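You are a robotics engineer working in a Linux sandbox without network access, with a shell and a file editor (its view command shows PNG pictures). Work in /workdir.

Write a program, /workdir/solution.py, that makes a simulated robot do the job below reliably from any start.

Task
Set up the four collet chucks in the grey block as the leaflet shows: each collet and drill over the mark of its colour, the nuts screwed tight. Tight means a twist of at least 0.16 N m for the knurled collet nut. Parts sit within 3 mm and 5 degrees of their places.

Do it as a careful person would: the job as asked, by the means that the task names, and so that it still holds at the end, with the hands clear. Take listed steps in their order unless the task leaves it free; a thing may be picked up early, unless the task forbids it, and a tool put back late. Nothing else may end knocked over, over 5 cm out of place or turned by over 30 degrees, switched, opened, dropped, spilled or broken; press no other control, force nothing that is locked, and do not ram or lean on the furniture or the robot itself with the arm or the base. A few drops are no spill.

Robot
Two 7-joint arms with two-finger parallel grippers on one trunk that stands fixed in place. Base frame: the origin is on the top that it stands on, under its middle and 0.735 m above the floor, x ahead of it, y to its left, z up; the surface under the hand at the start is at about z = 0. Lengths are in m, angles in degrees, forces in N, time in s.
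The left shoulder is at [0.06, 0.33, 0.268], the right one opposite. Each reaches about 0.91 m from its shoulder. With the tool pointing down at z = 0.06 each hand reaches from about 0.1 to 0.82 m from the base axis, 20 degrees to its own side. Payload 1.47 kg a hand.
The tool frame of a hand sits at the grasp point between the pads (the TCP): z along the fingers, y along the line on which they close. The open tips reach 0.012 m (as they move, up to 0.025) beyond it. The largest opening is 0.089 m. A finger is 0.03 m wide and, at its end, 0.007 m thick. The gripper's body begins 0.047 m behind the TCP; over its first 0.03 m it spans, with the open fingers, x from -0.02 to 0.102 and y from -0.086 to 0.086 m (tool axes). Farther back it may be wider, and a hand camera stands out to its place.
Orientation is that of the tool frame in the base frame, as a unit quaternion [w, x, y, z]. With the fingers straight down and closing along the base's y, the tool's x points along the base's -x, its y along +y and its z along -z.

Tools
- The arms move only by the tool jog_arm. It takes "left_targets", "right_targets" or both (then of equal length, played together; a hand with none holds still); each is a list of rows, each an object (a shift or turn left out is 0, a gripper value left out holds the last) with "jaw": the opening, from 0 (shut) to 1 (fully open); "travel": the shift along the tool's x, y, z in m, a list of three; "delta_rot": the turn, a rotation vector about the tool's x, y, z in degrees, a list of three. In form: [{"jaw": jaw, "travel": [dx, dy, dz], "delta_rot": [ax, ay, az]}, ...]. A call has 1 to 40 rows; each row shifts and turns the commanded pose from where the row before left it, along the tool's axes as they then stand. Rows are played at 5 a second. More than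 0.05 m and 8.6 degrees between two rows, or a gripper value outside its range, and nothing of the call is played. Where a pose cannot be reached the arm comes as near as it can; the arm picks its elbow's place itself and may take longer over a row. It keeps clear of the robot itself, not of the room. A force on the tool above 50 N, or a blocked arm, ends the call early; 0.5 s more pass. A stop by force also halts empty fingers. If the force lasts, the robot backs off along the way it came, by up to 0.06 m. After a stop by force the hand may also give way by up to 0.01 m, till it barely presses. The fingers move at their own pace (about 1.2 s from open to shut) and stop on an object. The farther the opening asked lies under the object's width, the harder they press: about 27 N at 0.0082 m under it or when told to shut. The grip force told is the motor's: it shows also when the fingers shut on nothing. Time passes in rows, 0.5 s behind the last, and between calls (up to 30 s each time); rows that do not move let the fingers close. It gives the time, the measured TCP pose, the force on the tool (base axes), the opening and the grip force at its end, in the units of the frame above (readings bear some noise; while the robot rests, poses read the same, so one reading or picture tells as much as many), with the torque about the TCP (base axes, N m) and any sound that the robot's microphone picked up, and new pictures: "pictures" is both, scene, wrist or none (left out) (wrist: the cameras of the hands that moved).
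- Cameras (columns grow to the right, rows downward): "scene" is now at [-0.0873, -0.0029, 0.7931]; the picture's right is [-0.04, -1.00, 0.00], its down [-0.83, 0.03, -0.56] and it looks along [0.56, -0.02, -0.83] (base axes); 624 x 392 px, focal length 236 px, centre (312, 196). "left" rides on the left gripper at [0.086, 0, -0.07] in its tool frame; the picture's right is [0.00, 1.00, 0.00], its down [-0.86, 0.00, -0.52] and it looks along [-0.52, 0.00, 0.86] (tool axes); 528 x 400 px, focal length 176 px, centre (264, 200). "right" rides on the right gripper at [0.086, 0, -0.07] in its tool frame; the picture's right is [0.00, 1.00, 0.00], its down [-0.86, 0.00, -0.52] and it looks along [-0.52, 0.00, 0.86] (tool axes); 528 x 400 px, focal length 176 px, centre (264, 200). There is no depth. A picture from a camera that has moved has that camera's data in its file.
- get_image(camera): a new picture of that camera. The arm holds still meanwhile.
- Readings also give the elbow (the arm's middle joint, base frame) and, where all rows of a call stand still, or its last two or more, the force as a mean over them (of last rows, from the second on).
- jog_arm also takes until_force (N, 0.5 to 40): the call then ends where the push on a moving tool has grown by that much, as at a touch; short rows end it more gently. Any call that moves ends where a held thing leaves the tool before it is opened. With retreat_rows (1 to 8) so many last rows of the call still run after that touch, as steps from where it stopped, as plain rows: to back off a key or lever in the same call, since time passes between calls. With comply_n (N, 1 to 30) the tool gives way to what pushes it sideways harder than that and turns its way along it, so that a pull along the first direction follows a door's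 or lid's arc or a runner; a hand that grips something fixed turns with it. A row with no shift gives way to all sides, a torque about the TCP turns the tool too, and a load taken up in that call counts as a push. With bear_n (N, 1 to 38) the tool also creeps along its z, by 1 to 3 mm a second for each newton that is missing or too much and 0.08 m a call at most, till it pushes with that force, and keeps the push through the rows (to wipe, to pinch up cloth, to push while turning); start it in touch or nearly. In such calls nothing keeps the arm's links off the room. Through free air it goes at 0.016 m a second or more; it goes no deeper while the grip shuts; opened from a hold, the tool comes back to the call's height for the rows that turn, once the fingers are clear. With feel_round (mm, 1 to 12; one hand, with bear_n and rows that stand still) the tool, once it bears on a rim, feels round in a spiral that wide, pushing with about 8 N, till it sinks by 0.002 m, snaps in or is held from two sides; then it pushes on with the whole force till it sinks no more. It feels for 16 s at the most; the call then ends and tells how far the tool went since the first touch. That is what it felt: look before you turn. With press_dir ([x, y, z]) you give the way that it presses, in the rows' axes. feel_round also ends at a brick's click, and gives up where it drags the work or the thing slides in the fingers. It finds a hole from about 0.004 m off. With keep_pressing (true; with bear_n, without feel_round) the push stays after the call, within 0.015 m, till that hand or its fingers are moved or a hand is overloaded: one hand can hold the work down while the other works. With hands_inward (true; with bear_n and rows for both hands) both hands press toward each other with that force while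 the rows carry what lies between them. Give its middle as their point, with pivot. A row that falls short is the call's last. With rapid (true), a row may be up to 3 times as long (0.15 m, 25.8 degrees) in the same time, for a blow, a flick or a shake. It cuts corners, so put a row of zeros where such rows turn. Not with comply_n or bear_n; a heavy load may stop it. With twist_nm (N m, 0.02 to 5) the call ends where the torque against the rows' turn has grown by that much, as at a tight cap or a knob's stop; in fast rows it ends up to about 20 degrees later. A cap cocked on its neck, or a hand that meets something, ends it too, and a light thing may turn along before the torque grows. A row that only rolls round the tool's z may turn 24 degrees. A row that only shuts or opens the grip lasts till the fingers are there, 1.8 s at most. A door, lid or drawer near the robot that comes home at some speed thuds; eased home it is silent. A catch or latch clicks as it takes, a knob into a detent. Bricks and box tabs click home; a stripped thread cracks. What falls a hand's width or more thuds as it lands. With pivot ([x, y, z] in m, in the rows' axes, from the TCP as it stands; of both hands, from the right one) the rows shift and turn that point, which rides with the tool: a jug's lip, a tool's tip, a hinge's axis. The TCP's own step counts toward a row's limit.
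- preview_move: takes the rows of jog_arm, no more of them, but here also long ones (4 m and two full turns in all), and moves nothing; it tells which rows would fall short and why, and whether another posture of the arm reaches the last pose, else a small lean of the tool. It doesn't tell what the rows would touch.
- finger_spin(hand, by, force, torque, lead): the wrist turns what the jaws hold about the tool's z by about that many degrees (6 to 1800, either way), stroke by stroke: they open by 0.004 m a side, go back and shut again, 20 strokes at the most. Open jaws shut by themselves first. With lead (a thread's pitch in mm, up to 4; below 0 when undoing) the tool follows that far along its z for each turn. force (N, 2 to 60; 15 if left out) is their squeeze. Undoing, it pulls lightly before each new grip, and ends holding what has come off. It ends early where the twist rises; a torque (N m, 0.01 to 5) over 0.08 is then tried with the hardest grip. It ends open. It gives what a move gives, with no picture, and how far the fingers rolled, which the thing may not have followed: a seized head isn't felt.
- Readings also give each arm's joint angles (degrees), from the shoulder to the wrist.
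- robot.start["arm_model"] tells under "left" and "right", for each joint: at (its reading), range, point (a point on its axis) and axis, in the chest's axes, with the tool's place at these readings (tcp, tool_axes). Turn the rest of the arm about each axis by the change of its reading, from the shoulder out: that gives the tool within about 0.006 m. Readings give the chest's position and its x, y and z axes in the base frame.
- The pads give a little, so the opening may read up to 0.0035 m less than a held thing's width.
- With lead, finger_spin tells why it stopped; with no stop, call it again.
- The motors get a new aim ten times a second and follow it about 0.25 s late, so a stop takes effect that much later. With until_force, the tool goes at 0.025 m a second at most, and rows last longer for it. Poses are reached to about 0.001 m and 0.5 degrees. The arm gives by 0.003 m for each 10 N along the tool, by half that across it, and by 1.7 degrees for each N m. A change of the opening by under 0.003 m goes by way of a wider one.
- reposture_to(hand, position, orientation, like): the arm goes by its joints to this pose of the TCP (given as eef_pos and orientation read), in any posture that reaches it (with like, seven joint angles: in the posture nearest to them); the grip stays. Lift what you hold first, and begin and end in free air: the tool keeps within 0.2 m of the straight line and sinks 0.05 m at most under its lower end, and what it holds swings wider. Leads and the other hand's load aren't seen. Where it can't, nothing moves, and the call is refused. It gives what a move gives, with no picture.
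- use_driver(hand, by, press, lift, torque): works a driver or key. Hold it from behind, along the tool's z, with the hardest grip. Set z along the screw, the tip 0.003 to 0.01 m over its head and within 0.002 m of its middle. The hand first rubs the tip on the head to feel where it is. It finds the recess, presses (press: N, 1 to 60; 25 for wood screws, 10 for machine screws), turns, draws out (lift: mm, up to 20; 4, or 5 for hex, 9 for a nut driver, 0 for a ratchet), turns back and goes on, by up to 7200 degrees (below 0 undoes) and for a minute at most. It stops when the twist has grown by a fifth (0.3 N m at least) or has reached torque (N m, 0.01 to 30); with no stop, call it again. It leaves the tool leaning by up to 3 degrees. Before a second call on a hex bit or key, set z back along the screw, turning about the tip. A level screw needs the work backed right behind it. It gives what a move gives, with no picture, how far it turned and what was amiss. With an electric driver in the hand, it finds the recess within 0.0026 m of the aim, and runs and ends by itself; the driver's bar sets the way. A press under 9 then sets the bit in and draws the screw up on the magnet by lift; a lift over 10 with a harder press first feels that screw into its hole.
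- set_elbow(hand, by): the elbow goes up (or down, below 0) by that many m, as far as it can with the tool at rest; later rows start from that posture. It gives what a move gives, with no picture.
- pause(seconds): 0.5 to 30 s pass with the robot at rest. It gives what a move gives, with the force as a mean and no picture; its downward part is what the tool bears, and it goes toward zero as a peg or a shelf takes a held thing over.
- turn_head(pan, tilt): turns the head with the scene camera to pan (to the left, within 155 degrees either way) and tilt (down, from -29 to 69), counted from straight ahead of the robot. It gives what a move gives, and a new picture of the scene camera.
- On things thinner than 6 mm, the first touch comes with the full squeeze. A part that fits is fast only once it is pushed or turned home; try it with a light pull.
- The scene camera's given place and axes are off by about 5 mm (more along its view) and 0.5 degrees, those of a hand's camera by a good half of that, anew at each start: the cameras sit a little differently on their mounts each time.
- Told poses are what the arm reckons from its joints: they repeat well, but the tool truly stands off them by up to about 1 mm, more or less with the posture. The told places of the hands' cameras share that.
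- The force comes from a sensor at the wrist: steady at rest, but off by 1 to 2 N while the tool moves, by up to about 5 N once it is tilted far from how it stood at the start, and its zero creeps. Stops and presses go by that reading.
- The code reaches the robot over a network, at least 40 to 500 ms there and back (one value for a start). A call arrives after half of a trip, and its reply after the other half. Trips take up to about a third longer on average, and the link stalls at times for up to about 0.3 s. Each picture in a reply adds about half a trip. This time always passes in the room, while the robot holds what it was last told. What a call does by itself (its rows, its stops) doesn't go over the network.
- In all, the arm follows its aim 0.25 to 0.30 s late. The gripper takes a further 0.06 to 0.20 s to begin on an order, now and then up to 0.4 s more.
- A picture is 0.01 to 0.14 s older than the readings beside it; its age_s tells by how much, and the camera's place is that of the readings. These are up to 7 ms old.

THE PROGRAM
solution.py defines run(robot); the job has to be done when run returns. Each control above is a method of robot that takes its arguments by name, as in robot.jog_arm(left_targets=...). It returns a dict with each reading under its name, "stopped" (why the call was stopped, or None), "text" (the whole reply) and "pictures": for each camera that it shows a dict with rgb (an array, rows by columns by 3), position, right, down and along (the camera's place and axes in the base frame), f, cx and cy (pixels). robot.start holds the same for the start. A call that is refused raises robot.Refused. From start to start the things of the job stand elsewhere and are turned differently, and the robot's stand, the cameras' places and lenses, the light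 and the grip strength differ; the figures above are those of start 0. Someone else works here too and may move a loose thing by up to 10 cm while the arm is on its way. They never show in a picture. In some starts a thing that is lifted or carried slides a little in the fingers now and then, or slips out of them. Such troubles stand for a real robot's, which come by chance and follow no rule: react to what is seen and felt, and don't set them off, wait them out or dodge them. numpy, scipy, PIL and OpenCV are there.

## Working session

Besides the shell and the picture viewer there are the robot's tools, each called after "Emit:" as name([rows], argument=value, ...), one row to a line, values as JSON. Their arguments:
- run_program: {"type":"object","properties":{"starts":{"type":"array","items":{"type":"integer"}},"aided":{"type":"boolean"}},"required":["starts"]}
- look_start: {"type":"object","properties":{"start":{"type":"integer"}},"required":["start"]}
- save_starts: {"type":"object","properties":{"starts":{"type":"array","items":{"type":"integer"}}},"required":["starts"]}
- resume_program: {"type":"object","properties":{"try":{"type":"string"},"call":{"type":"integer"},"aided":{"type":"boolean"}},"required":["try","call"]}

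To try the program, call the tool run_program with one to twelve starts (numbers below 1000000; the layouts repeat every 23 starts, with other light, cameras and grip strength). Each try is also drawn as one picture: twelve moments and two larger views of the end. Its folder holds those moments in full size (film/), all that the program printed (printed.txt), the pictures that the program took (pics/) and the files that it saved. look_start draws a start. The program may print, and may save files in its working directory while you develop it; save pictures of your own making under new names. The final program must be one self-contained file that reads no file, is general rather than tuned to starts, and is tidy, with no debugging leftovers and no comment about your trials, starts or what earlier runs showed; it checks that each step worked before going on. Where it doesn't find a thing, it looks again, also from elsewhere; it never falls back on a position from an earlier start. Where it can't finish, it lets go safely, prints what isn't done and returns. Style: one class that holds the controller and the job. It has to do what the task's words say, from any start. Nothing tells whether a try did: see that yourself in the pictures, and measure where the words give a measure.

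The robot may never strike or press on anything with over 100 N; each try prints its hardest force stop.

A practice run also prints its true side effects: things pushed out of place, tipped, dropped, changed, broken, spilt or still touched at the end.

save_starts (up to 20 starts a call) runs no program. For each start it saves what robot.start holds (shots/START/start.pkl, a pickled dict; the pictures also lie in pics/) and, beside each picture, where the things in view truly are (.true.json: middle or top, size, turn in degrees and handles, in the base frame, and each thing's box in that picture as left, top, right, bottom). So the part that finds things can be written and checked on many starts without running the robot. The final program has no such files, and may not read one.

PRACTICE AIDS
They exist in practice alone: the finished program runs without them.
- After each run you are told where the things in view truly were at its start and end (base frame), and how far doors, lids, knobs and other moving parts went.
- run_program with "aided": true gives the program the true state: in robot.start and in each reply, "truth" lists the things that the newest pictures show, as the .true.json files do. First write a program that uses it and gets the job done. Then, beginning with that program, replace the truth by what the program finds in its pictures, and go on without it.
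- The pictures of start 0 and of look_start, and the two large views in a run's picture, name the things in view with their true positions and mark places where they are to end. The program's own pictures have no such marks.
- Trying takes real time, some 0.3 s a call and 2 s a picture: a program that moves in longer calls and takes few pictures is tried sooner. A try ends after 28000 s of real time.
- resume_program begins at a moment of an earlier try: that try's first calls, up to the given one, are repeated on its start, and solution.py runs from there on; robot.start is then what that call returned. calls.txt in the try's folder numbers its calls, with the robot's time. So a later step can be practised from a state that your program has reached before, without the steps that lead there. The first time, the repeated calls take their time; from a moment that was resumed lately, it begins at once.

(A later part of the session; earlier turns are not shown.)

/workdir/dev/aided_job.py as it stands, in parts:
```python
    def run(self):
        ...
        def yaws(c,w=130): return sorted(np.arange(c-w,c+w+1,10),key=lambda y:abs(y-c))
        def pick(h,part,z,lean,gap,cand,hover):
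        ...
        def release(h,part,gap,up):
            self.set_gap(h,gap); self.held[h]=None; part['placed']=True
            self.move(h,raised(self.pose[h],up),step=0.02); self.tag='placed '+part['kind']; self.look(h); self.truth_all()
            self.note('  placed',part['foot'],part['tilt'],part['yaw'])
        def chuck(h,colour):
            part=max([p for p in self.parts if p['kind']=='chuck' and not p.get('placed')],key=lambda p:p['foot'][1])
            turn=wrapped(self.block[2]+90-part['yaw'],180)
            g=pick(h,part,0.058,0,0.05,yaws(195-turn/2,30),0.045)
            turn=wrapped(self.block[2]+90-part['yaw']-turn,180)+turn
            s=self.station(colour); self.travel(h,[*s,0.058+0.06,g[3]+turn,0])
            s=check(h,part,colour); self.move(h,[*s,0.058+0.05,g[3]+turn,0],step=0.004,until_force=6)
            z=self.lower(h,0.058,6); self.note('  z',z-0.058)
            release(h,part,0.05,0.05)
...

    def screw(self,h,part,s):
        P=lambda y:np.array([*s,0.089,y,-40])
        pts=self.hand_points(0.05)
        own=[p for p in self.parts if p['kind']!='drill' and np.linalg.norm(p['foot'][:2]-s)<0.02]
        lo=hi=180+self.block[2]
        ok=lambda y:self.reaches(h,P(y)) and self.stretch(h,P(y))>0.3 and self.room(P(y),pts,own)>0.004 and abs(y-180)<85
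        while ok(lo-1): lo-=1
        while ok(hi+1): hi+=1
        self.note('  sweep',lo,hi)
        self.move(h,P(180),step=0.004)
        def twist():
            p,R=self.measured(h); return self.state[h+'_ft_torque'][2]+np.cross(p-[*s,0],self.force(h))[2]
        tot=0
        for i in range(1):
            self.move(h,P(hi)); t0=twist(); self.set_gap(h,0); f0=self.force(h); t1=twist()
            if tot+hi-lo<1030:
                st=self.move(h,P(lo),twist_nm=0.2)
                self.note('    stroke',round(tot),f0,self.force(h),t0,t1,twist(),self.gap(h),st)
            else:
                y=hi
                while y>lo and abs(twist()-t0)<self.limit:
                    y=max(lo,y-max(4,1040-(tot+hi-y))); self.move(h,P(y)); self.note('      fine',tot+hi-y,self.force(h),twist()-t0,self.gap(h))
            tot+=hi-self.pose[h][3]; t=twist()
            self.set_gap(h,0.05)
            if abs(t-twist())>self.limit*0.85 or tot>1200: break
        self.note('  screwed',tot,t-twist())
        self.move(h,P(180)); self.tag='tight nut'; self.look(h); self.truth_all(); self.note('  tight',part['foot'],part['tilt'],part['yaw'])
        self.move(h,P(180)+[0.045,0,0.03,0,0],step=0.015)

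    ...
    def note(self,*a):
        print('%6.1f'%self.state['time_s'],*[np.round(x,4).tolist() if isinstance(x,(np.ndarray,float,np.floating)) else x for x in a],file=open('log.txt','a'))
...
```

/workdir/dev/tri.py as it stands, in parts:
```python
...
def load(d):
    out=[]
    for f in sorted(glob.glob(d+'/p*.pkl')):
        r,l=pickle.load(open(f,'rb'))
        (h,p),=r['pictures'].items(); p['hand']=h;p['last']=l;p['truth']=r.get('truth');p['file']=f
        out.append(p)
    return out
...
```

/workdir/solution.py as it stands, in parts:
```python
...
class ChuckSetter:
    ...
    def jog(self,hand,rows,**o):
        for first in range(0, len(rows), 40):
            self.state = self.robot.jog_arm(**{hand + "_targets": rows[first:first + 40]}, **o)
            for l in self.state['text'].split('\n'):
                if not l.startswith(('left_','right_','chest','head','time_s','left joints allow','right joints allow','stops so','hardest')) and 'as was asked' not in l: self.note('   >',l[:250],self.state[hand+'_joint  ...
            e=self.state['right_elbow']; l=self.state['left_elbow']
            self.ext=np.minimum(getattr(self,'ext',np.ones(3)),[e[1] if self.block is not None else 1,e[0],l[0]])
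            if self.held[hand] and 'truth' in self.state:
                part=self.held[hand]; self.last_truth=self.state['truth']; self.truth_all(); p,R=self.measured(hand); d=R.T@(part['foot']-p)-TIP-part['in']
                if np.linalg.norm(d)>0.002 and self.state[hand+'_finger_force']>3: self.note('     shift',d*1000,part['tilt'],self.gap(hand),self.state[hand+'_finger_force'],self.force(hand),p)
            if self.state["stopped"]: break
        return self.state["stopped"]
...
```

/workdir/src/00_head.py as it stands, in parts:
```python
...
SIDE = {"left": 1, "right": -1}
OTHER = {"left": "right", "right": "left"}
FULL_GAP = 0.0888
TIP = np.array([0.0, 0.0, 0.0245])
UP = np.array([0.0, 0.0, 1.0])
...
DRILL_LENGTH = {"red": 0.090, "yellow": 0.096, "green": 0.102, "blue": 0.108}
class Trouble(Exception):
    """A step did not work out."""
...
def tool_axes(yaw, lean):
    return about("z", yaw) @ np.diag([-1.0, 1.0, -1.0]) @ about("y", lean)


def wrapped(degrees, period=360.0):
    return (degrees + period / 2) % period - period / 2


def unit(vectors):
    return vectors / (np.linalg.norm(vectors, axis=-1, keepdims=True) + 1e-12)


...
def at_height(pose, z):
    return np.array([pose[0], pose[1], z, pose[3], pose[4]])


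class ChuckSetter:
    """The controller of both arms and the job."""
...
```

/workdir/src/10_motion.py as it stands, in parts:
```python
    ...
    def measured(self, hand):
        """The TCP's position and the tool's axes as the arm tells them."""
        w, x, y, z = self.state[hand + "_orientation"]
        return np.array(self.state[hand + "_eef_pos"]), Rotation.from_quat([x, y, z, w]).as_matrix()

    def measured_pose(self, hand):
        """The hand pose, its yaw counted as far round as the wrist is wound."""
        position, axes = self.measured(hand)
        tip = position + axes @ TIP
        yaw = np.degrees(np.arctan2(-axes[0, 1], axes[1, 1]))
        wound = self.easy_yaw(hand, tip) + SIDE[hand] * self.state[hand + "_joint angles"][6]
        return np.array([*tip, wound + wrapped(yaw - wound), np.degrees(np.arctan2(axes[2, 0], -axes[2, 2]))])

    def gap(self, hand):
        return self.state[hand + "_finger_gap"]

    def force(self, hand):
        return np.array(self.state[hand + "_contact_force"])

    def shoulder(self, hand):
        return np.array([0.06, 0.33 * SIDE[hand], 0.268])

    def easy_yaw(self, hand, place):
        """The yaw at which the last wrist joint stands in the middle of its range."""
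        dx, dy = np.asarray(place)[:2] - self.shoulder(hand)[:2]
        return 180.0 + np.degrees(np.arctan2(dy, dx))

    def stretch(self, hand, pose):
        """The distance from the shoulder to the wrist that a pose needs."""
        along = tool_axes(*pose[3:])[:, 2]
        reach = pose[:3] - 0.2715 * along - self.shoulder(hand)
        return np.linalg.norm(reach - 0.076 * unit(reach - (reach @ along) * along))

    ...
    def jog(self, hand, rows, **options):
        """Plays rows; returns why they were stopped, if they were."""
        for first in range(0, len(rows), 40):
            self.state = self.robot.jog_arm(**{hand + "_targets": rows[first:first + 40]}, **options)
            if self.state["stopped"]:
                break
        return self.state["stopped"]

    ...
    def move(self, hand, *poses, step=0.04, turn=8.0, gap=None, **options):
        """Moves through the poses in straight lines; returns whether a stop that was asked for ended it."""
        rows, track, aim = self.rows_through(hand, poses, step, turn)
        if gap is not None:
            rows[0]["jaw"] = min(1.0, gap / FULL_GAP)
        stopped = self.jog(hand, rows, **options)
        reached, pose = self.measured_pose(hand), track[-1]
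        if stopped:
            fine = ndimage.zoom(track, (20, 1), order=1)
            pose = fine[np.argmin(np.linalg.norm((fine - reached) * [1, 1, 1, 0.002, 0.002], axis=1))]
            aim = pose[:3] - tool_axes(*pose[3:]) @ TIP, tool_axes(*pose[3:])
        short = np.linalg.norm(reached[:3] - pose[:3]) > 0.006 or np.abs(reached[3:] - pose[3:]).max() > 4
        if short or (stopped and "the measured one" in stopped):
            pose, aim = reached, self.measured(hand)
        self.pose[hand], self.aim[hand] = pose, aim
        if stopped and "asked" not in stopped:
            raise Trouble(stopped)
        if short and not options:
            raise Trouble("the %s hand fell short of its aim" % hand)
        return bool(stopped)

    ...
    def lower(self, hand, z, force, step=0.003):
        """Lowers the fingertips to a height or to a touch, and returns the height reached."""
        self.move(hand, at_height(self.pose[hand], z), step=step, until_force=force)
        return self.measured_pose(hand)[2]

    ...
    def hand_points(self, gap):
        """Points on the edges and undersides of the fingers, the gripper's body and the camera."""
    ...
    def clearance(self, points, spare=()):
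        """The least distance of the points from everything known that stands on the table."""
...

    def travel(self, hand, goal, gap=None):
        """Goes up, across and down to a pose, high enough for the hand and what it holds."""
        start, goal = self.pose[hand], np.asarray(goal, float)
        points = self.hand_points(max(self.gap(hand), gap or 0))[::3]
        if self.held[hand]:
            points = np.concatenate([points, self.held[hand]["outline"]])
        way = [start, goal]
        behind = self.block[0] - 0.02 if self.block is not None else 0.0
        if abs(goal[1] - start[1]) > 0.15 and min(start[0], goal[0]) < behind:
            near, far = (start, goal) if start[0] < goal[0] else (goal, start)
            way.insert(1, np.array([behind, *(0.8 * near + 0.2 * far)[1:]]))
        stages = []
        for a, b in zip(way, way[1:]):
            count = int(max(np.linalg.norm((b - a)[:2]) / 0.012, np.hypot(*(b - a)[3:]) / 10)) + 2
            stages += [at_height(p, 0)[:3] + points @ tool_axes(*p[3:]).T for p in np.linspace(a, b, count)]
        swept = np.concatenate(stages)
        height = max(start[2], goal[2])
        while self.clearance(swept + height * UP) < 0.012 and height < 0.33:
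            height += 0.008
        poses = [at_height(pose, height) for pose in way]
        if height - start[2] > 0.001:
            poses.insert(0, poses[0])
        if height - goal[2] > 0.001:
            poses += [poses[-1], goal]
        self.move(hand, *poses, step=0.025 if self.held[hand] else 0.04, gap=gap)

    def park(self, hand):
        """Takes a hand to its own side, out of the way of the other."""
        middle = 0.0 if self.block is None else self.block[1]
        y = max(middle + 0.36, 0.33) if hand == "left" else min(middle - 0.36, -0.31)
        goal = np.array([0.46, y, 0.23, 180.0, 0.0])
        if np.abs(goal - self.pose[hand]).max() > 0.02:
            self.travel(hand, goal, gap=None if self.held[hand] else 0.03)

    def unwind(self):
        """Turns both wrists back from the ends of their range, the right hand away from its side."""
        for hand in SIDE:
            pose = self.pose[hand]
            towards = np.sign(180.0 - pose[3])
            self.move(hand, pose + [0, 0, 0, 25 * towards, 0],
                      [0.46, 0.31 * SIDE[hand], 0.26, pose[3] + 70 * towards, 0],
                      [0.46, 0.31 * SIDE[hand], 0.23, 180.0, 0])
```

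```bash
cd /workdir && cat > dev/fk.py <<'E'
import pickle,numpy as np,os
from scipy.spatial.transform import Rotation as Ro
def fk(m,q):
    P=np.array(m['point']+[m['tcp']],float); A=np.array(m['axis'],float); T=np.array(m['tool_axes'])
    for i in range(7):
        R=Ro.from_rotvec(A[i]/np.linalg.norm(A[i])*(q[i]-m['at'][i]),degrees=True).as_matrix()
        P[i+1:]=P[i]+(P[i+1:]-P[i])@R.T; A[i+1:]=A[i+1:]@R.T; T=T@R.T
    return P+[0,0,.268],A,T
if __name__=='__main__':
  for s in sorted(map(int,os.listdir('shots'))):
    d=pickle.load(open(f'shots/{s}/start.pkl','rb')); o=[s]
    for h in('right','left'):
        m=d['arm_model'][h]; q0=np.array(m['at']); q1=np.array([2,-14.5,0,127,0,67.5,2])
        Ps=np.array([fk(m,q0+(q1-q0)*t)[0] for t in np.linspace(0,1,21)])
        o+=[h[0],q0[:3].round().astype(int),'tcp',Ps[0,-1].round(2),'y',Ps[:,-1,1].min().round(2),Ps[:,-1,1].max().round(2),'z',Ps[:,-1,2].min().round(2),'el',Ps[0,3,:2].round(2),Ps[:,3,:2].min(0).round(2)][:11 if h=='right' else 4]
    print(*o)
E
python dev/fk.py | tr -s ' '
```

```text
0 r [ 39 -33 -20] tcp [ 0.37 -0.27 0.35] y -0.32 -0.27 z 0.26 el [-0.02 -0.42] l [26 -4 4] tcp [0.45 0.1 0.27]
1 r [ 35 -33 -18] tcp [ 0.37 -0.27 0.32] y -0.32 -0.27 z 0.26 el [-0.03 -0.41] l [ 35 -10 5] tcp [0.39 0.05 0.29]
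2 r [ 26 -49 -7] tcp [ 0.29 -0.26 0.27] y -0.32 -0.26 z 0.26 el [-0.1 -0.42] l [ 34 -10 5] tcp [0.39 0.06 0.31]
3 r [ 42 -30 -28] tcp [ 0.4 -0.29 0.28] y -0.32 -0.29 z 0.26 el [-0. -0.42] l [ 33 -11 6] tcp [0.39 0.06 0.28]
4 r [-58 -36 47] tcp [ 0.42 -0.33 0.26] y -0.33 -0.32 z 0.26 el [ 0.02 -0.19] l [29 0 4] tcp [0.46 0.07 0.26]
5 r [ 37 -35 -9] tcp [ 0.33 -0.2 0.35] y -0.32 -0.2 z 0.26 el [-0.03 -0.41] l [29 -4 2] tcp [0.45 0.09 0.28]
6 r [-59 -32 41] tcp [ 0.42 -0.36 0.34] y -0.36 -0.32 z 0.26 el [ 0.03 -0.21] l [19 18 21] tcp [ 0.51 -0. 0.28]
7 r [104 -29 -85] tcp [ 0.55 -0.33 0.33] y -0.33 -0.31 z 0.26 el [ 0.14 -0.45] l [32 10 9] tcp [ 0.46 -0.01 0.33]
8 r [ 35 -36 -19] tcp [ 0.36 -0.29 0.34] y -0.32 -0.29 z 0.26 el [-0.04 -0.42] l [ 4 20 34] tcp [0.54 0.04 0.29]
9 r [105 -36 -82] tcp [ 0.55 -0.33 0.31] y -0.33 -0.31 z 0.26 el [ 0.15 -0.48] l [40 5 10] tcp [ 0.39 -0.05 0.31]
10 r [-10 -18 -1] tcp [ 0.43 -0.4 0.27] y -0.4 -0.32 z 0.26 el [ 0.02 -0.32] l [29 1 5] tcp [0.46 0.07 0.24]
11 r [-57 -12 42] tcp [ 0.49 -0.41 0.3 ] y -0.41 -0.32 z 0.26 el [ 0.08 -0.29] l [ 48 -16 -10] tcp [0.38 0.09 0.35]
12 r [ 29 -38 -16] tcp [ 0.35 -0.3 0.35] y -0.32 -0.3 z 0.26 el [-0.06 -0.41] l [11 19 28] tcp [0.53 0.02 0.31]
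13 r [ 35 -28 -29] tcp [ 0.41 -0.33 0.28] y -0.33 -0.32 z 0.26 el [-0.01 -0.41] l [32 -8 8] tcp [0.39 0.04 0.33]
14 r [-59 -10 42] tcp [ 0.48 -0.44 0.27] y -0.44 -0.32 z 0.26 el [ 0.08 -0.3 ] l [ 43 -17 5] tcp [0.32 0.04 0.37]
15 r [-59 -34 32] tcp [ 0.39 -0.41 0.35] y -0.41 -0.32 z 0.26 el [ 0.02 -0.21] l [34 19 14] tcp [ 0.46 -0.08 0.28]
16 r [-52 -37 39] tcp [ 0.41 -0.32 0.32] y -0.33 -0.32 z 0.26 el [-0. -0.2] l [ 43 -17 4] tcp [0.32 0.04 0.37]
17 r [ 27 -46 -6] tcp [ 0.3 -0.25 0.27] y -0.32 -0.25 z 0.26 el [-0.1 -0.41] l [ 42 -12 -3] tcp [0.39 0.07 0.3 ]
18 r [ 23 -51 -5] tcp [ 0.29 -0.27 0.28] y -0.32 -0.27 z 0.26 el [-0.12 -0.41] l [29 6 9] tcp [0.46 0.02 0.3 ]
19 r [-60 -17 46] tcp [ 0.48 -0.39 0.29] y -0.39 -0.32 z 0.26 el [ 0.07 -0.27] l [ 9 10 22] tcp [0.52 0.08 0.35]
20 r [ 29 -40 -16] tcp [ 0.34 -0.31 0.36] y -0.32 -0.31 z 0.26 el [-0.06 -0.42] l [23 4 14] tcp [0.46 0.03 0.28]
21 r [ 65 -53 -34] tcp [ 0.34 -0.32 0.36] y -0.32 -0.29 z 0.26 el [-0. -0.53] l [26 12 18] tcp [ 0.46 -0.02 0.3 ]
22 r [-54 -40 28] tcp [ 0.36 -0.4 0.33] y -0.4 -0.32 z 0.26 el [-0.01 -0.19] l [32 -8 8] tcp [0.39 0.04 0.28]
23 r [ 28 -46 -7] tcp [ 0.3 -0.25 0.28] y -0.32 -0.25 z 0.26 el [-0.09 -0.42] l [ 37 -15 10] tcp [0.32 0.03 0.37]
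30 r [-42 43 64] tcp [ 0.67 -0.33 0.22] y -0.33 -0.3 z 0.2 el [ 0.25 -0.44] l [37 -5 17] tcp [ 0.32 -0.04 0.37]
31 r [ 39 -32 -20] tcp [ 0.38 -0.26 0.34] y -0.32 -0.26 z 0.26 el [-0.02 -0.42] l [ 47 -13 -8] tcp [0.38 0.08 0.36]
37 r [ 36 -37 -9] tcp [ 0.32 -0.22 0.36] y -0.32 -0.22 z 0.26 el [-0.05 -0.42] l [ 41 -18 6] tcp [0.32 0.04 0.37]
38 r [-68 -22 38] tcp [ 0.42 -0.49 0.27] y -0.49 -0.32 z 0.26 el [ 0.06 -0.25] l [44 3 5] tcp [ 0.39 -0.04 0.31]
53 r [ 69 -39 -52] tcp [ 0.43 -0.33 0.3 ] y -0.33 -0.31 z 0.26 el [ 0.04 -0.49] l [30 11 13] tcp [ 0.46 -0.02 0.3 ]
54 r [ 28 -39 -16] tcp [ 0.35 -0.31 0.33] y -0.32 -0.3 z 0.26 el [-0.06 -0.41] l [ 40 -12 -1] tcp [0.39 0.07 0.35]
60 r [ 47 -25 -37] tcp [ 0.44 -0.31 0.28] y -0.32 -0.31 z 0.26 el [ 0.02 -0.42] l [28 4 9] tcp [0.46 0.03 0.32]
```

```bash
cd /workdir && cat > /tmp/a.py <<'E'
import json,glob
for s in (0,23,7,30,53,8,31,54,14,37,60,15,38):
    T={}
    for f in glob.glob(f'shots/{s}/pics/*.true.json'):
        d=json.load(open(f)); d=d if isinstance(d,list) else d.get('things',d)
        for t in d: T[(t['name'],tuple(t['centre']))]=t
    print(s,[(t['name'][:3],t['centre'],t['yaw']) for t in T.values() if t['name'] in('six millimetre collet','ten millimetre collet','ten millimetre drill')])
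E
python /tmp/a.py
```

```text
0 [('six', [0.476, 0.22, 0.018], 105.0), ('ten', [0.537, 0.426, 0.018], 56.0), ('ten', [0.394, 0.248, 0.056], 116.0)]
23 [('six', [0.476, 0.22, 0.018], 105.0), ('ten', [0.537, 0.426, 0.018], 56.0), ('ten', [0.394, 0.248, 0.056], 116.0)]
7 [('six', [0.541, 0.094, 0.018], 95.0), ('ten', [0.507, 0.221, 0.018], 66.0), ('ten', [0.37, 0.149, 0.056], 89.0)]
30 [('six', [0.541, 0.094, 0.018], 95.0), ('ten', [0.507, 0.221, 0.018], 66.0), ('ten', [0.37, 0.149, 0.056], 89.0)]
53 [('six', [0.541, 0.094, 0.018], 95.0), ('ten', [0.507, 0.221, 0.018], 66.0), ('ten', [0.37, 0.149, 0.056], 89.0)]
8 [('six', [0.549, 0.306, 0.018], 67.0), ('ten', [0.441, 0.413, 0.018], 108.0), ('ten', [0.24, 0.306, 0.056], 71.0)]
31 [('six', [0.549, 0.306, 0.018], 67.0), ('ten', [0.441, 0.413, 0.018], 108.0), ('ten', [0.24, 0.306, 0.056], 71.0)]
54 [('six', [0.549, 0.306, 0.018], 67.0), ('ten', [0.441, 0.413, 0.018], 108.0), ('ten', [0.24, 0.306, 0.056], 71.0)]
14 [('six', [0.515, 0.213, 0.018], 126.0), ('ten', [0.554, 0.322, 0.018], 125.0), ('ten', [0.362, 0.292, 0.056], 104.0)]
37 [('six', [0.515, 0.213, 0.018], 126.0), ('ten', [0.554, 0.322, 0.018], 125.0), ('ten', [0.362, 0.292, 0.056], 104.0)]
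60 [('six', [0.515, 0.213, 0.018], 126.0), ('ten', [0.554, 0.322, 0.018], 125.0), ('ten', [0.362, 0.292, 0.056], 104.0)]
15 [('six', [0.562, 0.12, 0.018], 80.0), ('ten', [0.55, 0.289, 0.018], 94.0), ('ten', [0.35, 0.142, 0.056], 82.0)]
38 [('six', [0.562, 0.12, 0.018], 80.0), ('ten', [0.55, 0.289, 0.018], 94.0), ('ten', [0.35, 0.142, 0.056], 82.0)]
```

```bash
cd /workdir && cat > /tmp/a.py <<'E'
import pickle,glob,numpy as np
for run,(cx,cy,yaw) in {'012_start0':(0.169,0.009,88),'014_start7':(0.194,0.05,97),'014_start15':(0.178,0.052,88)}.items():
  a=np.radians(yaw-90); C=np.array([cx-0.047*np.cos(a)-.21*np.sin(a),cy-0.047*np.sin(a)+.21*np.cos(a),.265]); o=[]
  for f in sorted(glob.glob(f'runs/{run}/v*.pkl')):
    d=pickle.load(open(f,'rb')); h='left'; s=d['state']; j=s[h+'_joint angles']
    az=-np.radians(j[0]); t=np.radians(j[1]); u=np.array([np.sin(t)*np.cos(az),np.sin(t)*np.sin(az),np.cos(t)]); n=np.array([-np.sin(az),np.cos(az),0])
    r=C-[0.06,0.33,.268]; v=np.array([r@u,r@n,r@np.cross(n,u)])*1000
    o.append((round(float(np.hypot(v[1]+35,v[2]))),tuple(v.round().astype(int).tolist()),tuple(round(x) for x in j[:3])))
  print(run,C.round(3),sorted(set(o))[:7])
E
python /tmp/a.py | sed 's/, /,/g'
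```

```text
012_start0 [0.129 0.221 0.265] [(77,(80,-82,60),(18,55,12)),(80,(76,-83,65),(18,51,13)),(86,(62,-97,60),(9,48,10)),(89,(57,-97,64),(9,44,11)),(90,(-55,-99,64),(8,-39,-5)),(94,(-41,-109,57),(0,-33,-5)),(95,(-35,-111,57),(-2,-29,4))]
014_start7 [0.122 0.253 0.265] [(71,(-49,-51,69),(20,-34,1)),(71,(44,-58,67),(16,35,16)),(71,(46,-55,68),(17,36,11)),(72,(-18,-79,56),(-2,-14,2)),(74,(-30,-67,66),(9,-22,10)),(74,(40,-56,71),(17,31,11)),(77,(-37,-54,75),(19,-24,-7))]
014_start15 [0.138 0.264 0.265] [(75,(46,-57,72),(7,35,14)),(77,(51,-47,76),(13,36,19)),(78,(-56,-36,78),(20,-34,2)),(78,(40,-58,75),(6,30,15)),(79,(-38,-57,76),(6,-25,8)),(79,(-20,-73,69),(-5,-14,5)),(80,(-37,-58,77),(6,-24,15))]
```

```bash
cd /workdir && python - <<'E'
p='src/10_motion.py'; s=open(p).read()
a=s.index('    def stretch'); b=s.index('    def jog')
s=s[:a]+'''    def posture(self, hand, pose):
        """For a pose, elbow up: the arm's heading, its upper arm's pitch, its stretch and the bend of its wrist."""
        along = forearm = tool_axes(*pose[3:])[:, 2]
        reach = forearm = pose[:3] - 0.2715 * along - self.shoulder(hand)
        for _ in range(3):
            wrist = reach - 0.076 * unit(forearm - (forearm @ along) * along)
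            stretch, heading = np.linalg.norm(wrist), np.arctan2(wrist[1], wrist[0])
            spread = (UPPER_ARM ** 2 + stretch ** 2 - FOREARM ** 2) / (2 * UPPER_ARM * stretch)
            rise = np.arcsin(wrist[2] / stretch) + np.arccos(np.clip(spread, -1, 1))
            drop = np.arctan2(wrist[2] - UPPER_ARM * np.sin(rise), np.hypot(*wrist[:2]) - UPPER_ARM * np.cos(rise)) - 0.222
            forearm = np.array([np.cos(heading) * np.cos(drop), np.sin(heading) * np.cos(drop), np.sin(drop)])
        return np.degrees(heading), 79.8 - np.degrees(rise), stretch, np.degrees(np.arccos(forearm @ along))

    def reaches(self, hand, pose):
        """Whether the arm takes a pose with ease, and without its elbow going back behind the robot."""
        _, pitch, stretch, bend = self.posture(hand, pose)
        return stretch < 0.63 and pitch > -39 and bend > 22 and abs(pose[3] - self.easy_yaw(hand, pose)) < 145

    def straighten(self, hand, pose=None):
        """Goes by the joints to a pose in free air, with the elbow straight above the line to the hand."""
        pose = self.pose[hand] if pose is None else np.asarray(pose, float)
        heading, pitch, _, bend = self.posture(hand, pose)
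        axes, side = tool_axes(*pose[3:]), SIDE[hand]
        like = [-side * heading, pitch, 0.0, 180 - pitch - bend, 0.0, bend, side * (pose[3] - 180 - heading)]
        self.state = self.robot.reposture_to(hand=hand, position=(pose[:3] - axes @ TIP).tolist(), like=np.round(like, 1).tolist(),
                                             orientation=np.roll(Rotation.from_matrix(axes).as_quat(), 1).tolist())
        self.pose[hand], self.aim[hand] = pose, (pose[:3] - axes @ TIP, axes)

'''+s[b:]
s=s.replace("along = forearm = tool_axes","along = tool_axes")
a=s.index('    def unwind')
s=s[:a]+'''    def unwind(self):
        """Brings both arms to their own sides, and turns the wrists back from the ends of their range."""
        for hand in SIDE:
            wound = self.pose[hand][3] - self.easy_yaw(hand, self.pose[hand])
            self.straighten(hand, [0.46, 0.31 * SIDE[hand], 0.25, 180 + np.clip(wound, -150, 150), 0])
            self.move(hand, [0.46, 0.31 * SIDE[hand], 0.23, 180, 0])

'''
open(p,'w').write(s)
p='src/00_head.py'; s=open(p).read()
s=s.replace('FULL_GAP = 0.0888\n','UPPER_ARM, FOREARM = 0.2977, 0.3512\nFULL_GAP = 0.0888\n')
open(p,'w').write(s)
s=open('dev/aided_job.py').read()
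a=s.index("        def chuck(h,colour)"); b=s.index("    def screw")
e=s[:a]+'''        def trials(h,part,s,yaw,lean,grip,rim,seat,cases,force):
            for dx,dy,dyaw,mode in cases:
                P=np.array([s[0]+dx/1000,s[1]+dy/1000,grip+rim+0.005,yaw+dyaw,lean]); self.move(h,P,step=0.01); f0=self.force(h); m0=np.array(self.state[h+'_ft_torque']); t0=self.state['time_s']
                if mode=='L': self.lower(h,grip+seat-0.004,force)
                else:
                    st=self.jog(h,[{},{}],bear_n=force,feel_round=4,press_dir=(self.aim[h][1].T@-UP).round(3).tolist())
                    self.pose[h],self.aim[h]=self.measured_pose(h),self.measured(h)
                m=self.measured_pose(h); p,R=self.measured(h)
                self.note('T',part['kind'],dx,dy,dyaw,mode,'->',((m[:3]-[*s,grip+seat])*1000).round(1),self.force(h)-f0,np.array(self.state[h+'_ft_torque'])-m0,'foot',part['foot'][2],part['tilt'],part['yaw'],'t',round(self.state['time_s']-t0,1))
                self.move(h,at_height(self.pose[h],grip+rim+0.005),step=0.008); p,R=self.measured(h)
                self.note('       after',((R.T@(part['foot']-p)-TIP-part['in'])*1000).round(1),part['tilt'],((self.measured_pose(h)-self.pose[h])[:3]*1000).round(1))
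            self.move(h,[*s,grip+rim+0.005,yaw,lean]); self.jog(h,[{},{}],bear_n=force,feel_round=4,press_dir=(self.aim[h][1].T@-UP).round(3).tolist())
            self.pose[h],self.aim[h]=self.measured_pose(h),self.measured(h)
        C=[(1,0,0,'L'),(-1,0,0,'L'),(2,0,0,'L'),(0,-2,0,'L'),(0,3,0,'L'),(0,0,0,'F'),(2,0,0,'F'),(-2,2,0,'F'),(0,-3.5,0,'F')]
        h='right'; colour='red'; s=np.array([0.41,0.04-0.1125])
        part=max([p for p in self.parts if p['kind']=='chuck'],key=lambda p:p['foot'][1])
        turn=wrapped(90-part['yaw'],180)
        g=pick(h,part,0.058,0,0.05,yaws(195-turn/2,30),0.045); self.travel(h,[*s,0.058+0.06,g[3]+turn,0])
        trials(h,part,s,g[3]+turn,0,0.058,0.044,0.006,C+[(0,0,3,'L'),(0,0,-6,'L'),(0,0,3,'F')],10); release(h,part,0.05,0.05)
        self.park(h); h='left'
        part,=[p for p in self.parts if p['kind']=='collet' and p['colour']==colour]
        g=pick(h,part,0.0235,0,0.042,yaws(180),0.03); self.travel(h,[*s,0.0235+0.11,170,0])
        trials(h,part,s,170,0,0.0235,0.092,0.070,C[2:],6); release(h,part,0.042,0.03)
        part,=[p for p in self.parts if p['kind']=='drill' and p['colour']==colour]
        g=pick(h,part,0.055,0,0.024,[y for y in yaws(180) if abs(wrapped(y-self.row,180))>25],0.07); self.travel(h,[*s,0.055+0.12,170,0])
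        trials(h,part,s,170,0,0.055,0.105,0.070,C,5); release(h,part,0.024,0.07)
        self.park(h); h='right'
        part=min([p for p in self.parts if p['kind']=='nut'],key=lambda p:p['foot'][1])
        g=pick(h,part,0.0095,-26,0.058,yaws(180),0.045); self.travel(h,[*s,0.0095+0.085+DRILL_LENGTH[colour],180,-26]); self.lower(h,0.12,3,0.005)
        trials(h,part,s,180,-26,0.0095,0.105,0.0865,C,6)

'''+s[b:]
open('dev/exp_ins.py','w').write(e)
E
cat src/00_head.py src/10_motion.py src/20_vision.py dev/exp_ins.py > solution.py; cat > /tmp/a.py <<'E'
import pickle,glob
exec(open('solution.py').read())
J=ChuckSetter.__new__(ChuckSetter)
for f in sorted(glob.glob('runs/012_start0/v*.pkl'))[::9]:
    d=pickle.load(open(f,'rb')); J.state=d['state']; h=d['hand']; print(np.round(J.posture(h,J.measured_pose(h)),2),d['state'][h+'_joint angles'])
E
python /tmp/a.py
```

```text
[-41.52  -4.01   0.44  67.05] [13.7, -4.5, 27.0, 116.9, 2.2, 67.0, 39.7]
[46.57 11.89  0.45 53.46] [34.7, 12.3, 12.6, 114.6, -3.3, 53.5, 123.9]
[54.09 28.58  0.53 58.77] [38.6, 30.2, 19.2, 92.0, -11.4, 59.8, 68.2]
[ 6.04  6.66  0.37 38.72] [5.8, 6.8, 0.2, 134.4, -0.2, 38.8, 34.3]
[-14.66  10.9    0.36  31.88] [14.2, 11.0, 0.5, 137.0, -0.5, 32.0, 15.2]
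[11.49 15.27  0.42 40.89] [-4.0, 15.5, -7.7, 123.8, 3.2, 40.9, -13.6]
[-26.87  -8.97   0.34  48.71] [14.2, -9.1, 12.5, 140.2, 2.6, 48.6, 14.8]
[-43.2    3.19   0.44  58.61] [16.8, 3.7, 26.9, 117.9, -2.1, 58.7, 34.8]
[ -2.42 -18.3    0.23  35.87] [-1.6, -18.2, 4.5, 162.2, 2.4, 35.8, 1.0]
[-25.66  50.42   0.6   86.52] [18.0, 51.3, 12.7, 66.6, 1.9, 86.0, 27.9]
[35.37 21.58  0.54 89.37] [22.6, 22.3, 15.7, 90.8, 9.9, 88.4, 36.3]
```

Emit:
run_program(starts=[0], aided=true)

```text
start 0: the program ran to its end; ended at 195 s after 81 calls; force stops 0; side effects: chuck is still touched; picture: runs/016_start0/film.png
truly, at the start (base frame, m): collet chuck middle [0.496, -0.284, 0.048], turned -176.0 degrees; six millimetre collet middle [0.476, 0.22, 0.018], turned 105.0 degrees; six millimetre drill middle [0.377, 0.282, 0.05], turned 116.0 degrees; collet chuck middle [0.462, -0.207, 0.048], turned 134.0 degrees; eight millimetre collet middle [0.539, 0.255, 0.018], turned 128.0 degrees; eight millimetre drill middle [0.343, 0.351, 0.053], turned 116.0 degrees; collet chuck middle [0.422, -0.316, 0.048], turned -146.0 degrees; ten millimetre collet middle [0.537, 0.426, 0.018], turned 56.0 degrees; ten millimetre drill middle [0.394, 0.248, 0.056], turned 116.0 degrees; collet chuck middle [0.389, -0.24, 0.048], turned 79.0 degrees; twelve millimetre collet middle [0.536, 0.309, 0.018], turned 114.0 degrees; twelve millimetre drill middle [0.36, 0.317, 0.059], turned 116.0 degrees; knurled collet nut middle [0.538, -0.102, 0.012], turned 16.0 degrees; knurled collet nut middle [0.482, -0.032, 0.012], turned 26.0 degrees; knurled collet nut middle [0.543, 0.04, 0.012], turned -29.0 degrees; knurled collet nut middle [0.556, 0.148, 0.012], turned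 22.0 degrees
truly, at the end (base frame, m): collet chuck middle [0.496, -0.284, 0.048], turned -176.0 degrees; six millimetre collet middle [0.476, 0.22, 0.018], turned 105.0 degrees; six millimetre drill middle [0.377, 0.282, 0.05], turned 116.0 degrees; collet chuck middle [0.41, -0.074, 0.065], turned 101.0 degrees; eight millimetre collet middle [0.539, 0.255, 0.018], turned 128.0 degrees; eight millimetre drill middle [0.343, 0.351, 0.053], turned 116.0 degrees; collet chuck middle [0.422, -0.316, 0.048], turned -146.0 degrees; ten millimetre collet middle [0.537, 0.426, 0.018], turned 56.0 degrees; ten millimetre drill middle [0.394, 0.248, 0.056], turned 116.0 degrees; collet chuck middle [0.389, -0.24, 0.048], turned 79.0 degrees; twelve millimetre collet middle [0.536, 0.309, 0.018], turned 114.0 degrees; twelve millimetre drill middle [0.36, 0.317, 0.059], turned 116.0 degrees; knurled collet nut middle [0.538, -0.102, 0.012], turned 16.0 degrees; knurled collet nut middle [0.482, -0.032, 0.012], turned 26.0 degrees; knurled collet nut middle [0.543, 0.04, 0.012], turned -29.0 degrees; knurled collet nut middle [0.556, 0.148, 0.012], turned 22.0 degrees
TROUBLE the right hand fell short of its aim 5.0, -12.9, -4.6, 126.1, -1.0, 66.9, -9.1]
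left_elbow: [0.045, 0.3328, 0.565]
right_eef_pos: [0.4075, -0.0758, 0.1215]
right_orientation: [0.001, 0.999, -0.038, -0.004]
right_contact_force: [0.8, 16.8, -16.9]
right_ft_torque: [0.46, 0.0, 0.01]
right_finger_gap: 0.0312
right_finger_force: 26.3
right_joint angles: [-6.5, 2.3, 42.7, 133.9, -2.0, 44.8, 41.9]
right_elbow: [0.114, -0.3001, 0.5591]
right joints allow a turn about the tool's z of: [130.0, -210.0]
chest position: [0.0001, -0.0001, 0.268]
chest axes: [[1.0, 0.0, -0.0002], [0.0, 1.0, 0.0], [0.0002, 0.0, 1.0]]
head pan, tilt: [-2.3, 56.3]
elbow extremes [-0.323  -0.0229 -0.0821] None
```

```bash
cd /workdir; cat runs/015_start0/log.txt | sed 's/, /,/g' | cut -c8-230
```

```text
cat: runs/015_start0/log.txt: No such file or directory
```

```bash
cd /workdir && cat runs/016_start0/log.txt | sed 's/, /,/g' | cut -c8-290
```

```text
calibrated left [409.6682,40.0264] 0.0434 [3.0216,1.9734,-5.6315] [0.223,0.0777,-0.1328] 0.9969 975
calibrated right [409.9661,39.8674] -0.1002 [-1.1814,1.8599,-0.8613] [-0.1236,0.0576,-0.0438] 1.0 975
picked chuck None [0.462,-0.207,0.063,217.0,0.0] 0.0312 [0.0961,0.1323,57.9999]
T chuck 1 0 0 L -> [0.8,0.3,0.3] [-0.2,0.2,1.4] [-0.05,-0.04,0.01] foot 0.006 0 90.0 t 4.4
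       after [-0.2,-0.6,-0.4] 0 [-0.8,-0.1,-0.4]
T chuck -1 0 0 L -> [0.2,0.1,0.2] [3.0,0.6,0.7] [-0.02,-0.06,-0.05] foot 0.006 0 91.0 t 4.4
       after [0.2,-0.4,0.5] 2 [-0.2,0.2,0.5]
T chuck 2 0 0 L -> [1.6,0.3,39.1] [0.0,0.1,-0.1] [-0.02,-0.02,0.01] foot 0.045 1 93.0 t 1.6
       after [0.0,0.2,0.2] 1 [0.1,-0.2,0.2]
T chuck 0 -2 0 L -> [-0.1,-0.8,4.5] [0.0,1.6,1.3] [0.1,-0.01,0.0] foot 0.01 1 93.0 t 4.1
       after [-0.1,-0.4,0.5] 1 [0.1,0.2,0.5]
T chuck 0 3 0 L -> [0.0,3.0,39.8] [-0.4,-0.5,1.6] [-0.05,0.06,0.01] foot 0.046 1 95.0 t 1.6
       after [-0.9,-0.1,-0.3] 1 [-0.0,0.4,-0.3]
   > the right tool went since the first touch: [-0.0003,-0.0013,-0.0001] [-13.6,7.9,49.5,135.4,-8.2,39.2,50.5] [0.4098,-0.0737,0.0933]
   > stopped in row 2 (right hand): it sank and bears again,or is held from two sides; the commanded pose is now the measured one [-13.6,7.9,49.5,135.4,-8.2,39.2,50.5] [0.4098,-0.0737,0.0933]
T chuck 0 0 0 F -> [-0.2,-0.8,4.8] [0.0,1.5,1.6] [0.07,-0.09,-0.02] foot 0.011 1 95.0 t 10.7
       after [0.2,-0.9,0.4] 0 [-0.0,-0.2,0.4]
   > the right tool went since the first touch: [-0.0023,0.0005,-0.0022] [-10.2,8.3,47.1,134.4,-10.7,40.6,56.5] [0.4093,-0.072,0.0937]
   > stopped in row 2 (right hand): it sank and bears again,or is held from two sides; the commanded pose is now the measured one [-10.2,8.3,47.1,134.4,-10.7,40.6,56.5] [0.4093,-0.072,0.0937]
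T chuck 2 0 0 F -> [-0.5,0.1,5.2] [1.0,0.9,1.7] [0.05,0.05,-0.08] foot 0.011 1 92.0 t 11.1
       after [-0.3,-0.7,-0.4] 1 [0.1,-0.1,-0.4]
   > the right tool went since the first touch: [0.0012,-0.0007,-0.032] [-9.6,7.9,46.4,134.8,-10.6,40.0,52.2] [0.4103,-0.0719,0.0939]
   > stopped in row 2 (right hand): it sank and bears again,or is held from two sides; the commanded pose is now the measured one [-9.6,7.9,46.4,134.8,-10.6,40.0,52.2] [0.4103,-0.0719,0.0939]
     shift [-1.7686,-0.9005,0.3803] 1 0.0304 26.7 [0.5,0.2,-2.2] [0.4103,-0.0719,0.0939]
T chuck -2 2 0 F -> [0.7,0.3,5.4] [0.5,0.4,1.5] [0.02,0.01,-0.02] foot 0.011 1 97.0 t 4.4
       after [-1.1,-0.0,-0.0] 0 [-0.6,0.5,0.0]
   > the right tool went since the first touch: [-0.0004,0.0011,-0.0326] [-9.2,7.6,45.4,135.0,-8.5,39.7,50.4] [0.4104,-0.073,0.0939]
   > stopped in row 2 (right hand): it sank and bears again,or is held from two sides; the commanded pose is now the measured one [-9.2,7.6,45.4,135.0,-8.5,39.7,50.4] [0.4104,-0.073,0.0939]
T chuck 0 -3.5 0 F -> [0.5,-0.4,5.4] [0.6,-0.2,1.0] [0.01,0.01,-0.04] foot 0.011 0 97.0 t 4.6
       after [-0.4,0.4,0.5] 0 [-0.4,0.2,0.5]
T chuck 0 0 3 L -> [0.2,0.1,6.3] [0.4,-0.7,1.7] [-0.02,-0.03,0.0] foot 0.012 0 101.0 t 3.9
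       after [-1.4,-0.3,0.4] 0 [0.0,-0.0,0.4]
T chuck 0 0 -6 L -> [0.3,0.3,3.5] [1.4,0.1,-0.5] [-0.01,0.0,-0.01] foot 0.01 0 92.0 t 4.1
       after [-0.4,-0.6,0.3] 0 [-0.8,0.2,0.3]
   > the right tool went since the first touch: [-0.0005,-0.0022,0.0] [-6.7,6.2,42.4,136.2,-5.2,38.2,43.8] [0.4101,-0.0744,0.0943]
T chuck 0 0 3 F -> [0.3,-1.3,5.8] [-2.1,16.8,6.9] [0.3,0.08,-0.1] foot 0.012 2 101.0 t 19.7
     shift [3.0558,-2.3484,17.9735] 3 0.0312 26.3 [0.8,16.8,-16.9] [0.4075,-0.0758,0.1215]
```

```bash
cd /workdir && head -8 runs/016_start0/calls.txt; cat > /tmp/a.py <<'E'
import pickle,glob,numpy as np
for f in sorted(glob.glob(f'runs/016_start0/v*.pkl')):
    d=pickle.load(open(f,'rb')); s=d['state']; h=d['hand']
    print(f[-7:-4],h[0],d['tag'][:6],np.round(s[h+'_eef_pos'],2),np.round(s[h+'_joint angles']).astype(int),np.round(s[h+'_elbow'],2))
E
python /tmp/a.py | tr -s ' '
```

```text
1 2.2 s reposture_to
2 7.7 s jog_arm
3 9.4 s reposture_to
4 14.1 s jog_arm
5 17.4 s jog_arm
6 17.7 s get_image
7 20.6 s jog_arm
8 20.9 s get_image
001 l [0.4 0.03 0.25] [ 3 -5 37 117 3 67 39] [0.07 0.3 0.56]
002 l [0.41 0.09 0.2 ] [ -3 -10 36 129 6 59 24] [0.06 0.3 0.56]
003 l [0.41 0.04 0.15] [ 5 2 35 128 -1 50 -35] [0.11 0.3 0.56]
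004 l [ 0.41 -0.02 0.14] [ 13 11 33 120 -8 51 21] [0.15 0.28 0.55]
005 l [0.41 0.11 0.14] [ 7 -4 26 136 2 48 61] [0.08 0.3 0.56]
006 l [0.41 0.04 0.15] [ 10 2 30 128 -2 50 116] [0.11 0.3 0.56]
007 l survey [0.47 0.3 0.22] [ 1 -11 3 129 1 62 4] [0.06 0.33 0.57]
008 l survey [0.34 0.32 0.23] [ -1 -39 3 151 2 68 0] [-0.08 0.32 0.53]
009 r [0.41 0.09 0.2 ] [ 13 20 42 101 -15 65 65] [ 0.19 -0.26 0.53]
010 r [0.41 0.04 0.15] [ 17 14 32 115 -9 54 128] [ 0.16 -0.27 0.54]
011 r [ 0.41 -0.02 0.14] [ 8 6 34 125 -5 49 75] [ 0.13 -0.29 0.55]
012 r [0.41 0.1 0.14] [ 14 27 43 103 -22 58 35] [ 0.21 -0.25 0.51]
013 r [0.41 0.04 0.15] [ -4 20 55 114 -20 56 -14] [ 0.19 -0.3 0.53]
014 r survey [ 0.46 -0.2 0.22] [-29 -13 44 127 10 62 10] [ 0.05 -0.28 0.56]
015 r survey [ 0.4 -0.28 0.22] [-27 -29 31 141 16 65 -6] [-0.02 -0.26 0.55]
016 r hover [ 0.46 -0.21 0.13] [-20 -2 37 136 2 46 -21] [ 0.1 -0.31 0.56]
017 r around [ 0.46 -0.21 0.09] [-20 5 36 138 -5 38 -16] [ 0.13 -0.32 0.56]
018 r grippe [ 0.46 -0.21 0.09] [-20 5 36 138 -5 38 -16] [ 0.13 -0.32 0.56]
```

```bash
cd /workdir && python - <<'E'
p='src/10_motion.py'; s=open(p).read()
s=s.replace('''        if stopped and "asked" not in stopped:
            raise Trouble(stopped)
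''','''        if stopped and (not options or "blocked" in stopped or "left the tool" in stopped):
            raise Trouble(stopped)
''')
s=s.replace('''        if short or (stopped and "the measured one" in stopped):''','''        if short or "bear_n" in options or "the measured one" in (stopped or ""):''')
s=s.replace('''        self.pose[hand], self.aim[hand] = pose, (pose[:3] - axes @ TIP, axes)

    def jog''','''        self.pose[hand], self.aim[hand] = pose, (pose[:3] - axes @ TIP, axes)
        if self.state["stopped"]:
            self.pose[hand], self.aim[hand] = self.measured_pose(hand), self.measured(hand)
            raise Trouble(self.state["stopped"])

    def jog''')
a=s.index('    def travel'); b=s.index('    def park')
s=s[:a]+'''    def travel(self, hand, goal, gap=None):
        """Goes up, across and down to a pose, high enough for the hand and what it holds."""
        start, goal, part = self.pose[hand], np.asarray(goal, float), self.held[hand]
        points = self.hand_points(max(self.gap(hand), gap or 0))[::3]
        if part:
            points = np.concatenate([points, part["outline"]])
        distance = np.linalg.norm((goal - start)[:2])
        way = np.linspace(start, goal, int(max(distance / 0.012, np.hypot(*(goal - start)[3:]) / 10)) + 2)
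        by_joints = not part and distance > 0.05
        if by_joints:
            ends = (way[[0, -1], :2] - self.shoulder(hand)[:2]) @ [1, 1j]
            arc = np.linspace(*np.abs(ends), len(way)) * np.exp(1j * np.linspace(*np.angle(ends), len(way)))
            way[:, :2] = self.shoulder(hand)[:2] + np.column_stack([arc.real, arc.imag])
        swept = np.concatenate([at_height(pose, 0)[:3] + points @ tool_axes(*pose[3:]).T for pose in way])
        height = max(start[2], goal[2])
        while self.clearance(swept + height * UP) < (0.025 if by_joints else 0.014) and height < 0.33:
            height += 0.006
        up, over = at_height(start, height), at_height(goal, height)
        step = 0.025 if part else 0.04
        if by_joints:
            if height - start[2] > 0.001:
                self.move(hand, up)
            self.straighten(hand, over)
        else:
            self.move(hand, up, up, over, step=step)
            if abs(self.state[hand + "_joint angles"][2]) > 15 and distance > 0.05:
                self.straighten(hand)
        if height - goal[2] > 0.001 or abs((gap or self.gap(hand)) - self.gap(hand)) > 0.003:
            self.move(hand, goal, step=step, gap=gap)

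'''+s[b:]
open(p,'w').write(s)
s=open('dev/exp_ins.py').read()
s=s.replace("""                if mode=='L': self.lower(h,grip+seat-0.004,force)
""","""                if mode in 'LY':
                    z=self.lower(h,grip+seat-0.004,force)
                    if mode=='Y' and z>grip+seat+0.002:
                        Q=self.pose[h]; self.note('  rails',z-grip-seat,part['yaw']); self.move(h,Q+[0,0,0,8,0],Q-[0,0,0,8,0],turn=1.0,bear_n=4,twist_nm=0.2); self.note('  yaw',self.pose[h][3]-Q[3])
""").replace("C+[(0,0,3,'L'),(0,0,-6,'L'),(0,0,3,'F')]","[(0,0,3,'Y'),(0,0,-5,'Y'),(0,0,6,'Y')]")
s=s.replace("self.note('   >',l[:250],self.state[hand+'_joint angles'],self.state[hand+'_eef_pos'])","self.note('   >',l[:150].replace('; the commanded pose is now the measured one','*'))")
open('dev/exp_ins.py','w').write(s)
E
cat src/00_head.py src/10_motion.py src/20_vision.py dev/exp_ins.py > solution.py
```

```text
(no output)
```

Emit:
run_program(starts=[0], aided=true)

```text
start 0: the program ran to its end; ended at 539 s after 199 calls; force stops 0; side effects: knurled nut is still touched; picture: runs/017_start0/film.png
truly, at the start (base frame, m): collet chuck middle [0.496, -0.284, 0.048], turned -176.0 degrees; six millimetre collet middle [0.476, 0.22, 0.018], turned 105.0 degrees; six millimetre drill middle [0.377, 0.282, 0.05], turned 116.0 degrees; collet chuck middle [0.462, -0.207, 0.048], turned 134.0 degrees; eight millimetre collet middle [0.539, 0.255, 0.018], turned 128.0 degrees; eight millimetre drill middle [0.343, 0.351, 0.053], turned 116.0 degrees; collet chuck middle [0.422, -0.316, 0.048], turned -146.0 degrees; ten millimetre collet middle [0.537, 0.426, 0.018], turned 56.0 degrees; ten millimetre drill middle [0.394, 0.248, 0.056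], turned 116.0 degrees; collet chuck middle [0.389, -0.24, 0.048], turned 79.0 degrees; twelve millimetre collet middle [0.536, 0.309, 0.018], turned 114.0 degrees; twelve millimetre drill middle [0.36, 0.317, 0.059], turned 116.0 degrees; knurled collet nut middle [0.538, -0.102, 0.012], turned 16.0 degrees; knurled collet nut middle [0.482, -0.032, 0.012], turned 26.0 degrees; knurled collet nut middle [0.543, 0.04, 0.012], turned -29.0 degrees; knurled collet nut middle [0.556, 0.148, 0.012], turned 22.0 degrees
truly, at the end (base frame, m): collet chuck middle [0.496, -0.284, 0.048], turned -176.0 degrees; six millimetre collet middle [0.41, -0.072, 0.088], turned 94.0 degrees; six millimetre drill middle [0.322, -0.049, 0.003], turned 96.0 degrees; collet chuck middle [0.41, -0.073, 0.049], turned 91.0 degrees; eight millimetre collet middle [0.539, 0.255, 0.018], turned 128.0 degrees; eight millimetre drill middle [0.343, 0.351, 0.053], turned 116.0 degrees; collet chuck middle [0.422, -0.316, 0.048], turned -146.0 degrees; ten millimetre collet middle [0.537, 0.426, 0.018], turned 56.0 degrees; ten millimetre drill middle [0.393, 0.248, 0.056], turned 116.0 degrees; collet chuck middle [0.389, -0.24, 0.048], turned 79.0 degrees; twelve millimetre collet middle [0.536, 0.309, 0.018], turned 114.0 degrees; twelve millimetre drill middle [0.36, 0.316, 0.059], turned 116.0 degrees; knurled collet nut middle [0.41, -0.073, 0.098], turned 16.0 degrees; knurled collet nut middle [0.482, -0.032, 0.012], turned 26.0 degrees; knurled collet nut middle [0.543, 0.04, 0.012], turned -29.0 degrees; knurled collet nut middle [0.556, 0.148, 0.012], turned 22.0 degrees
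elbow extremes [-0.331  -0.0229 -0.0862] None
```

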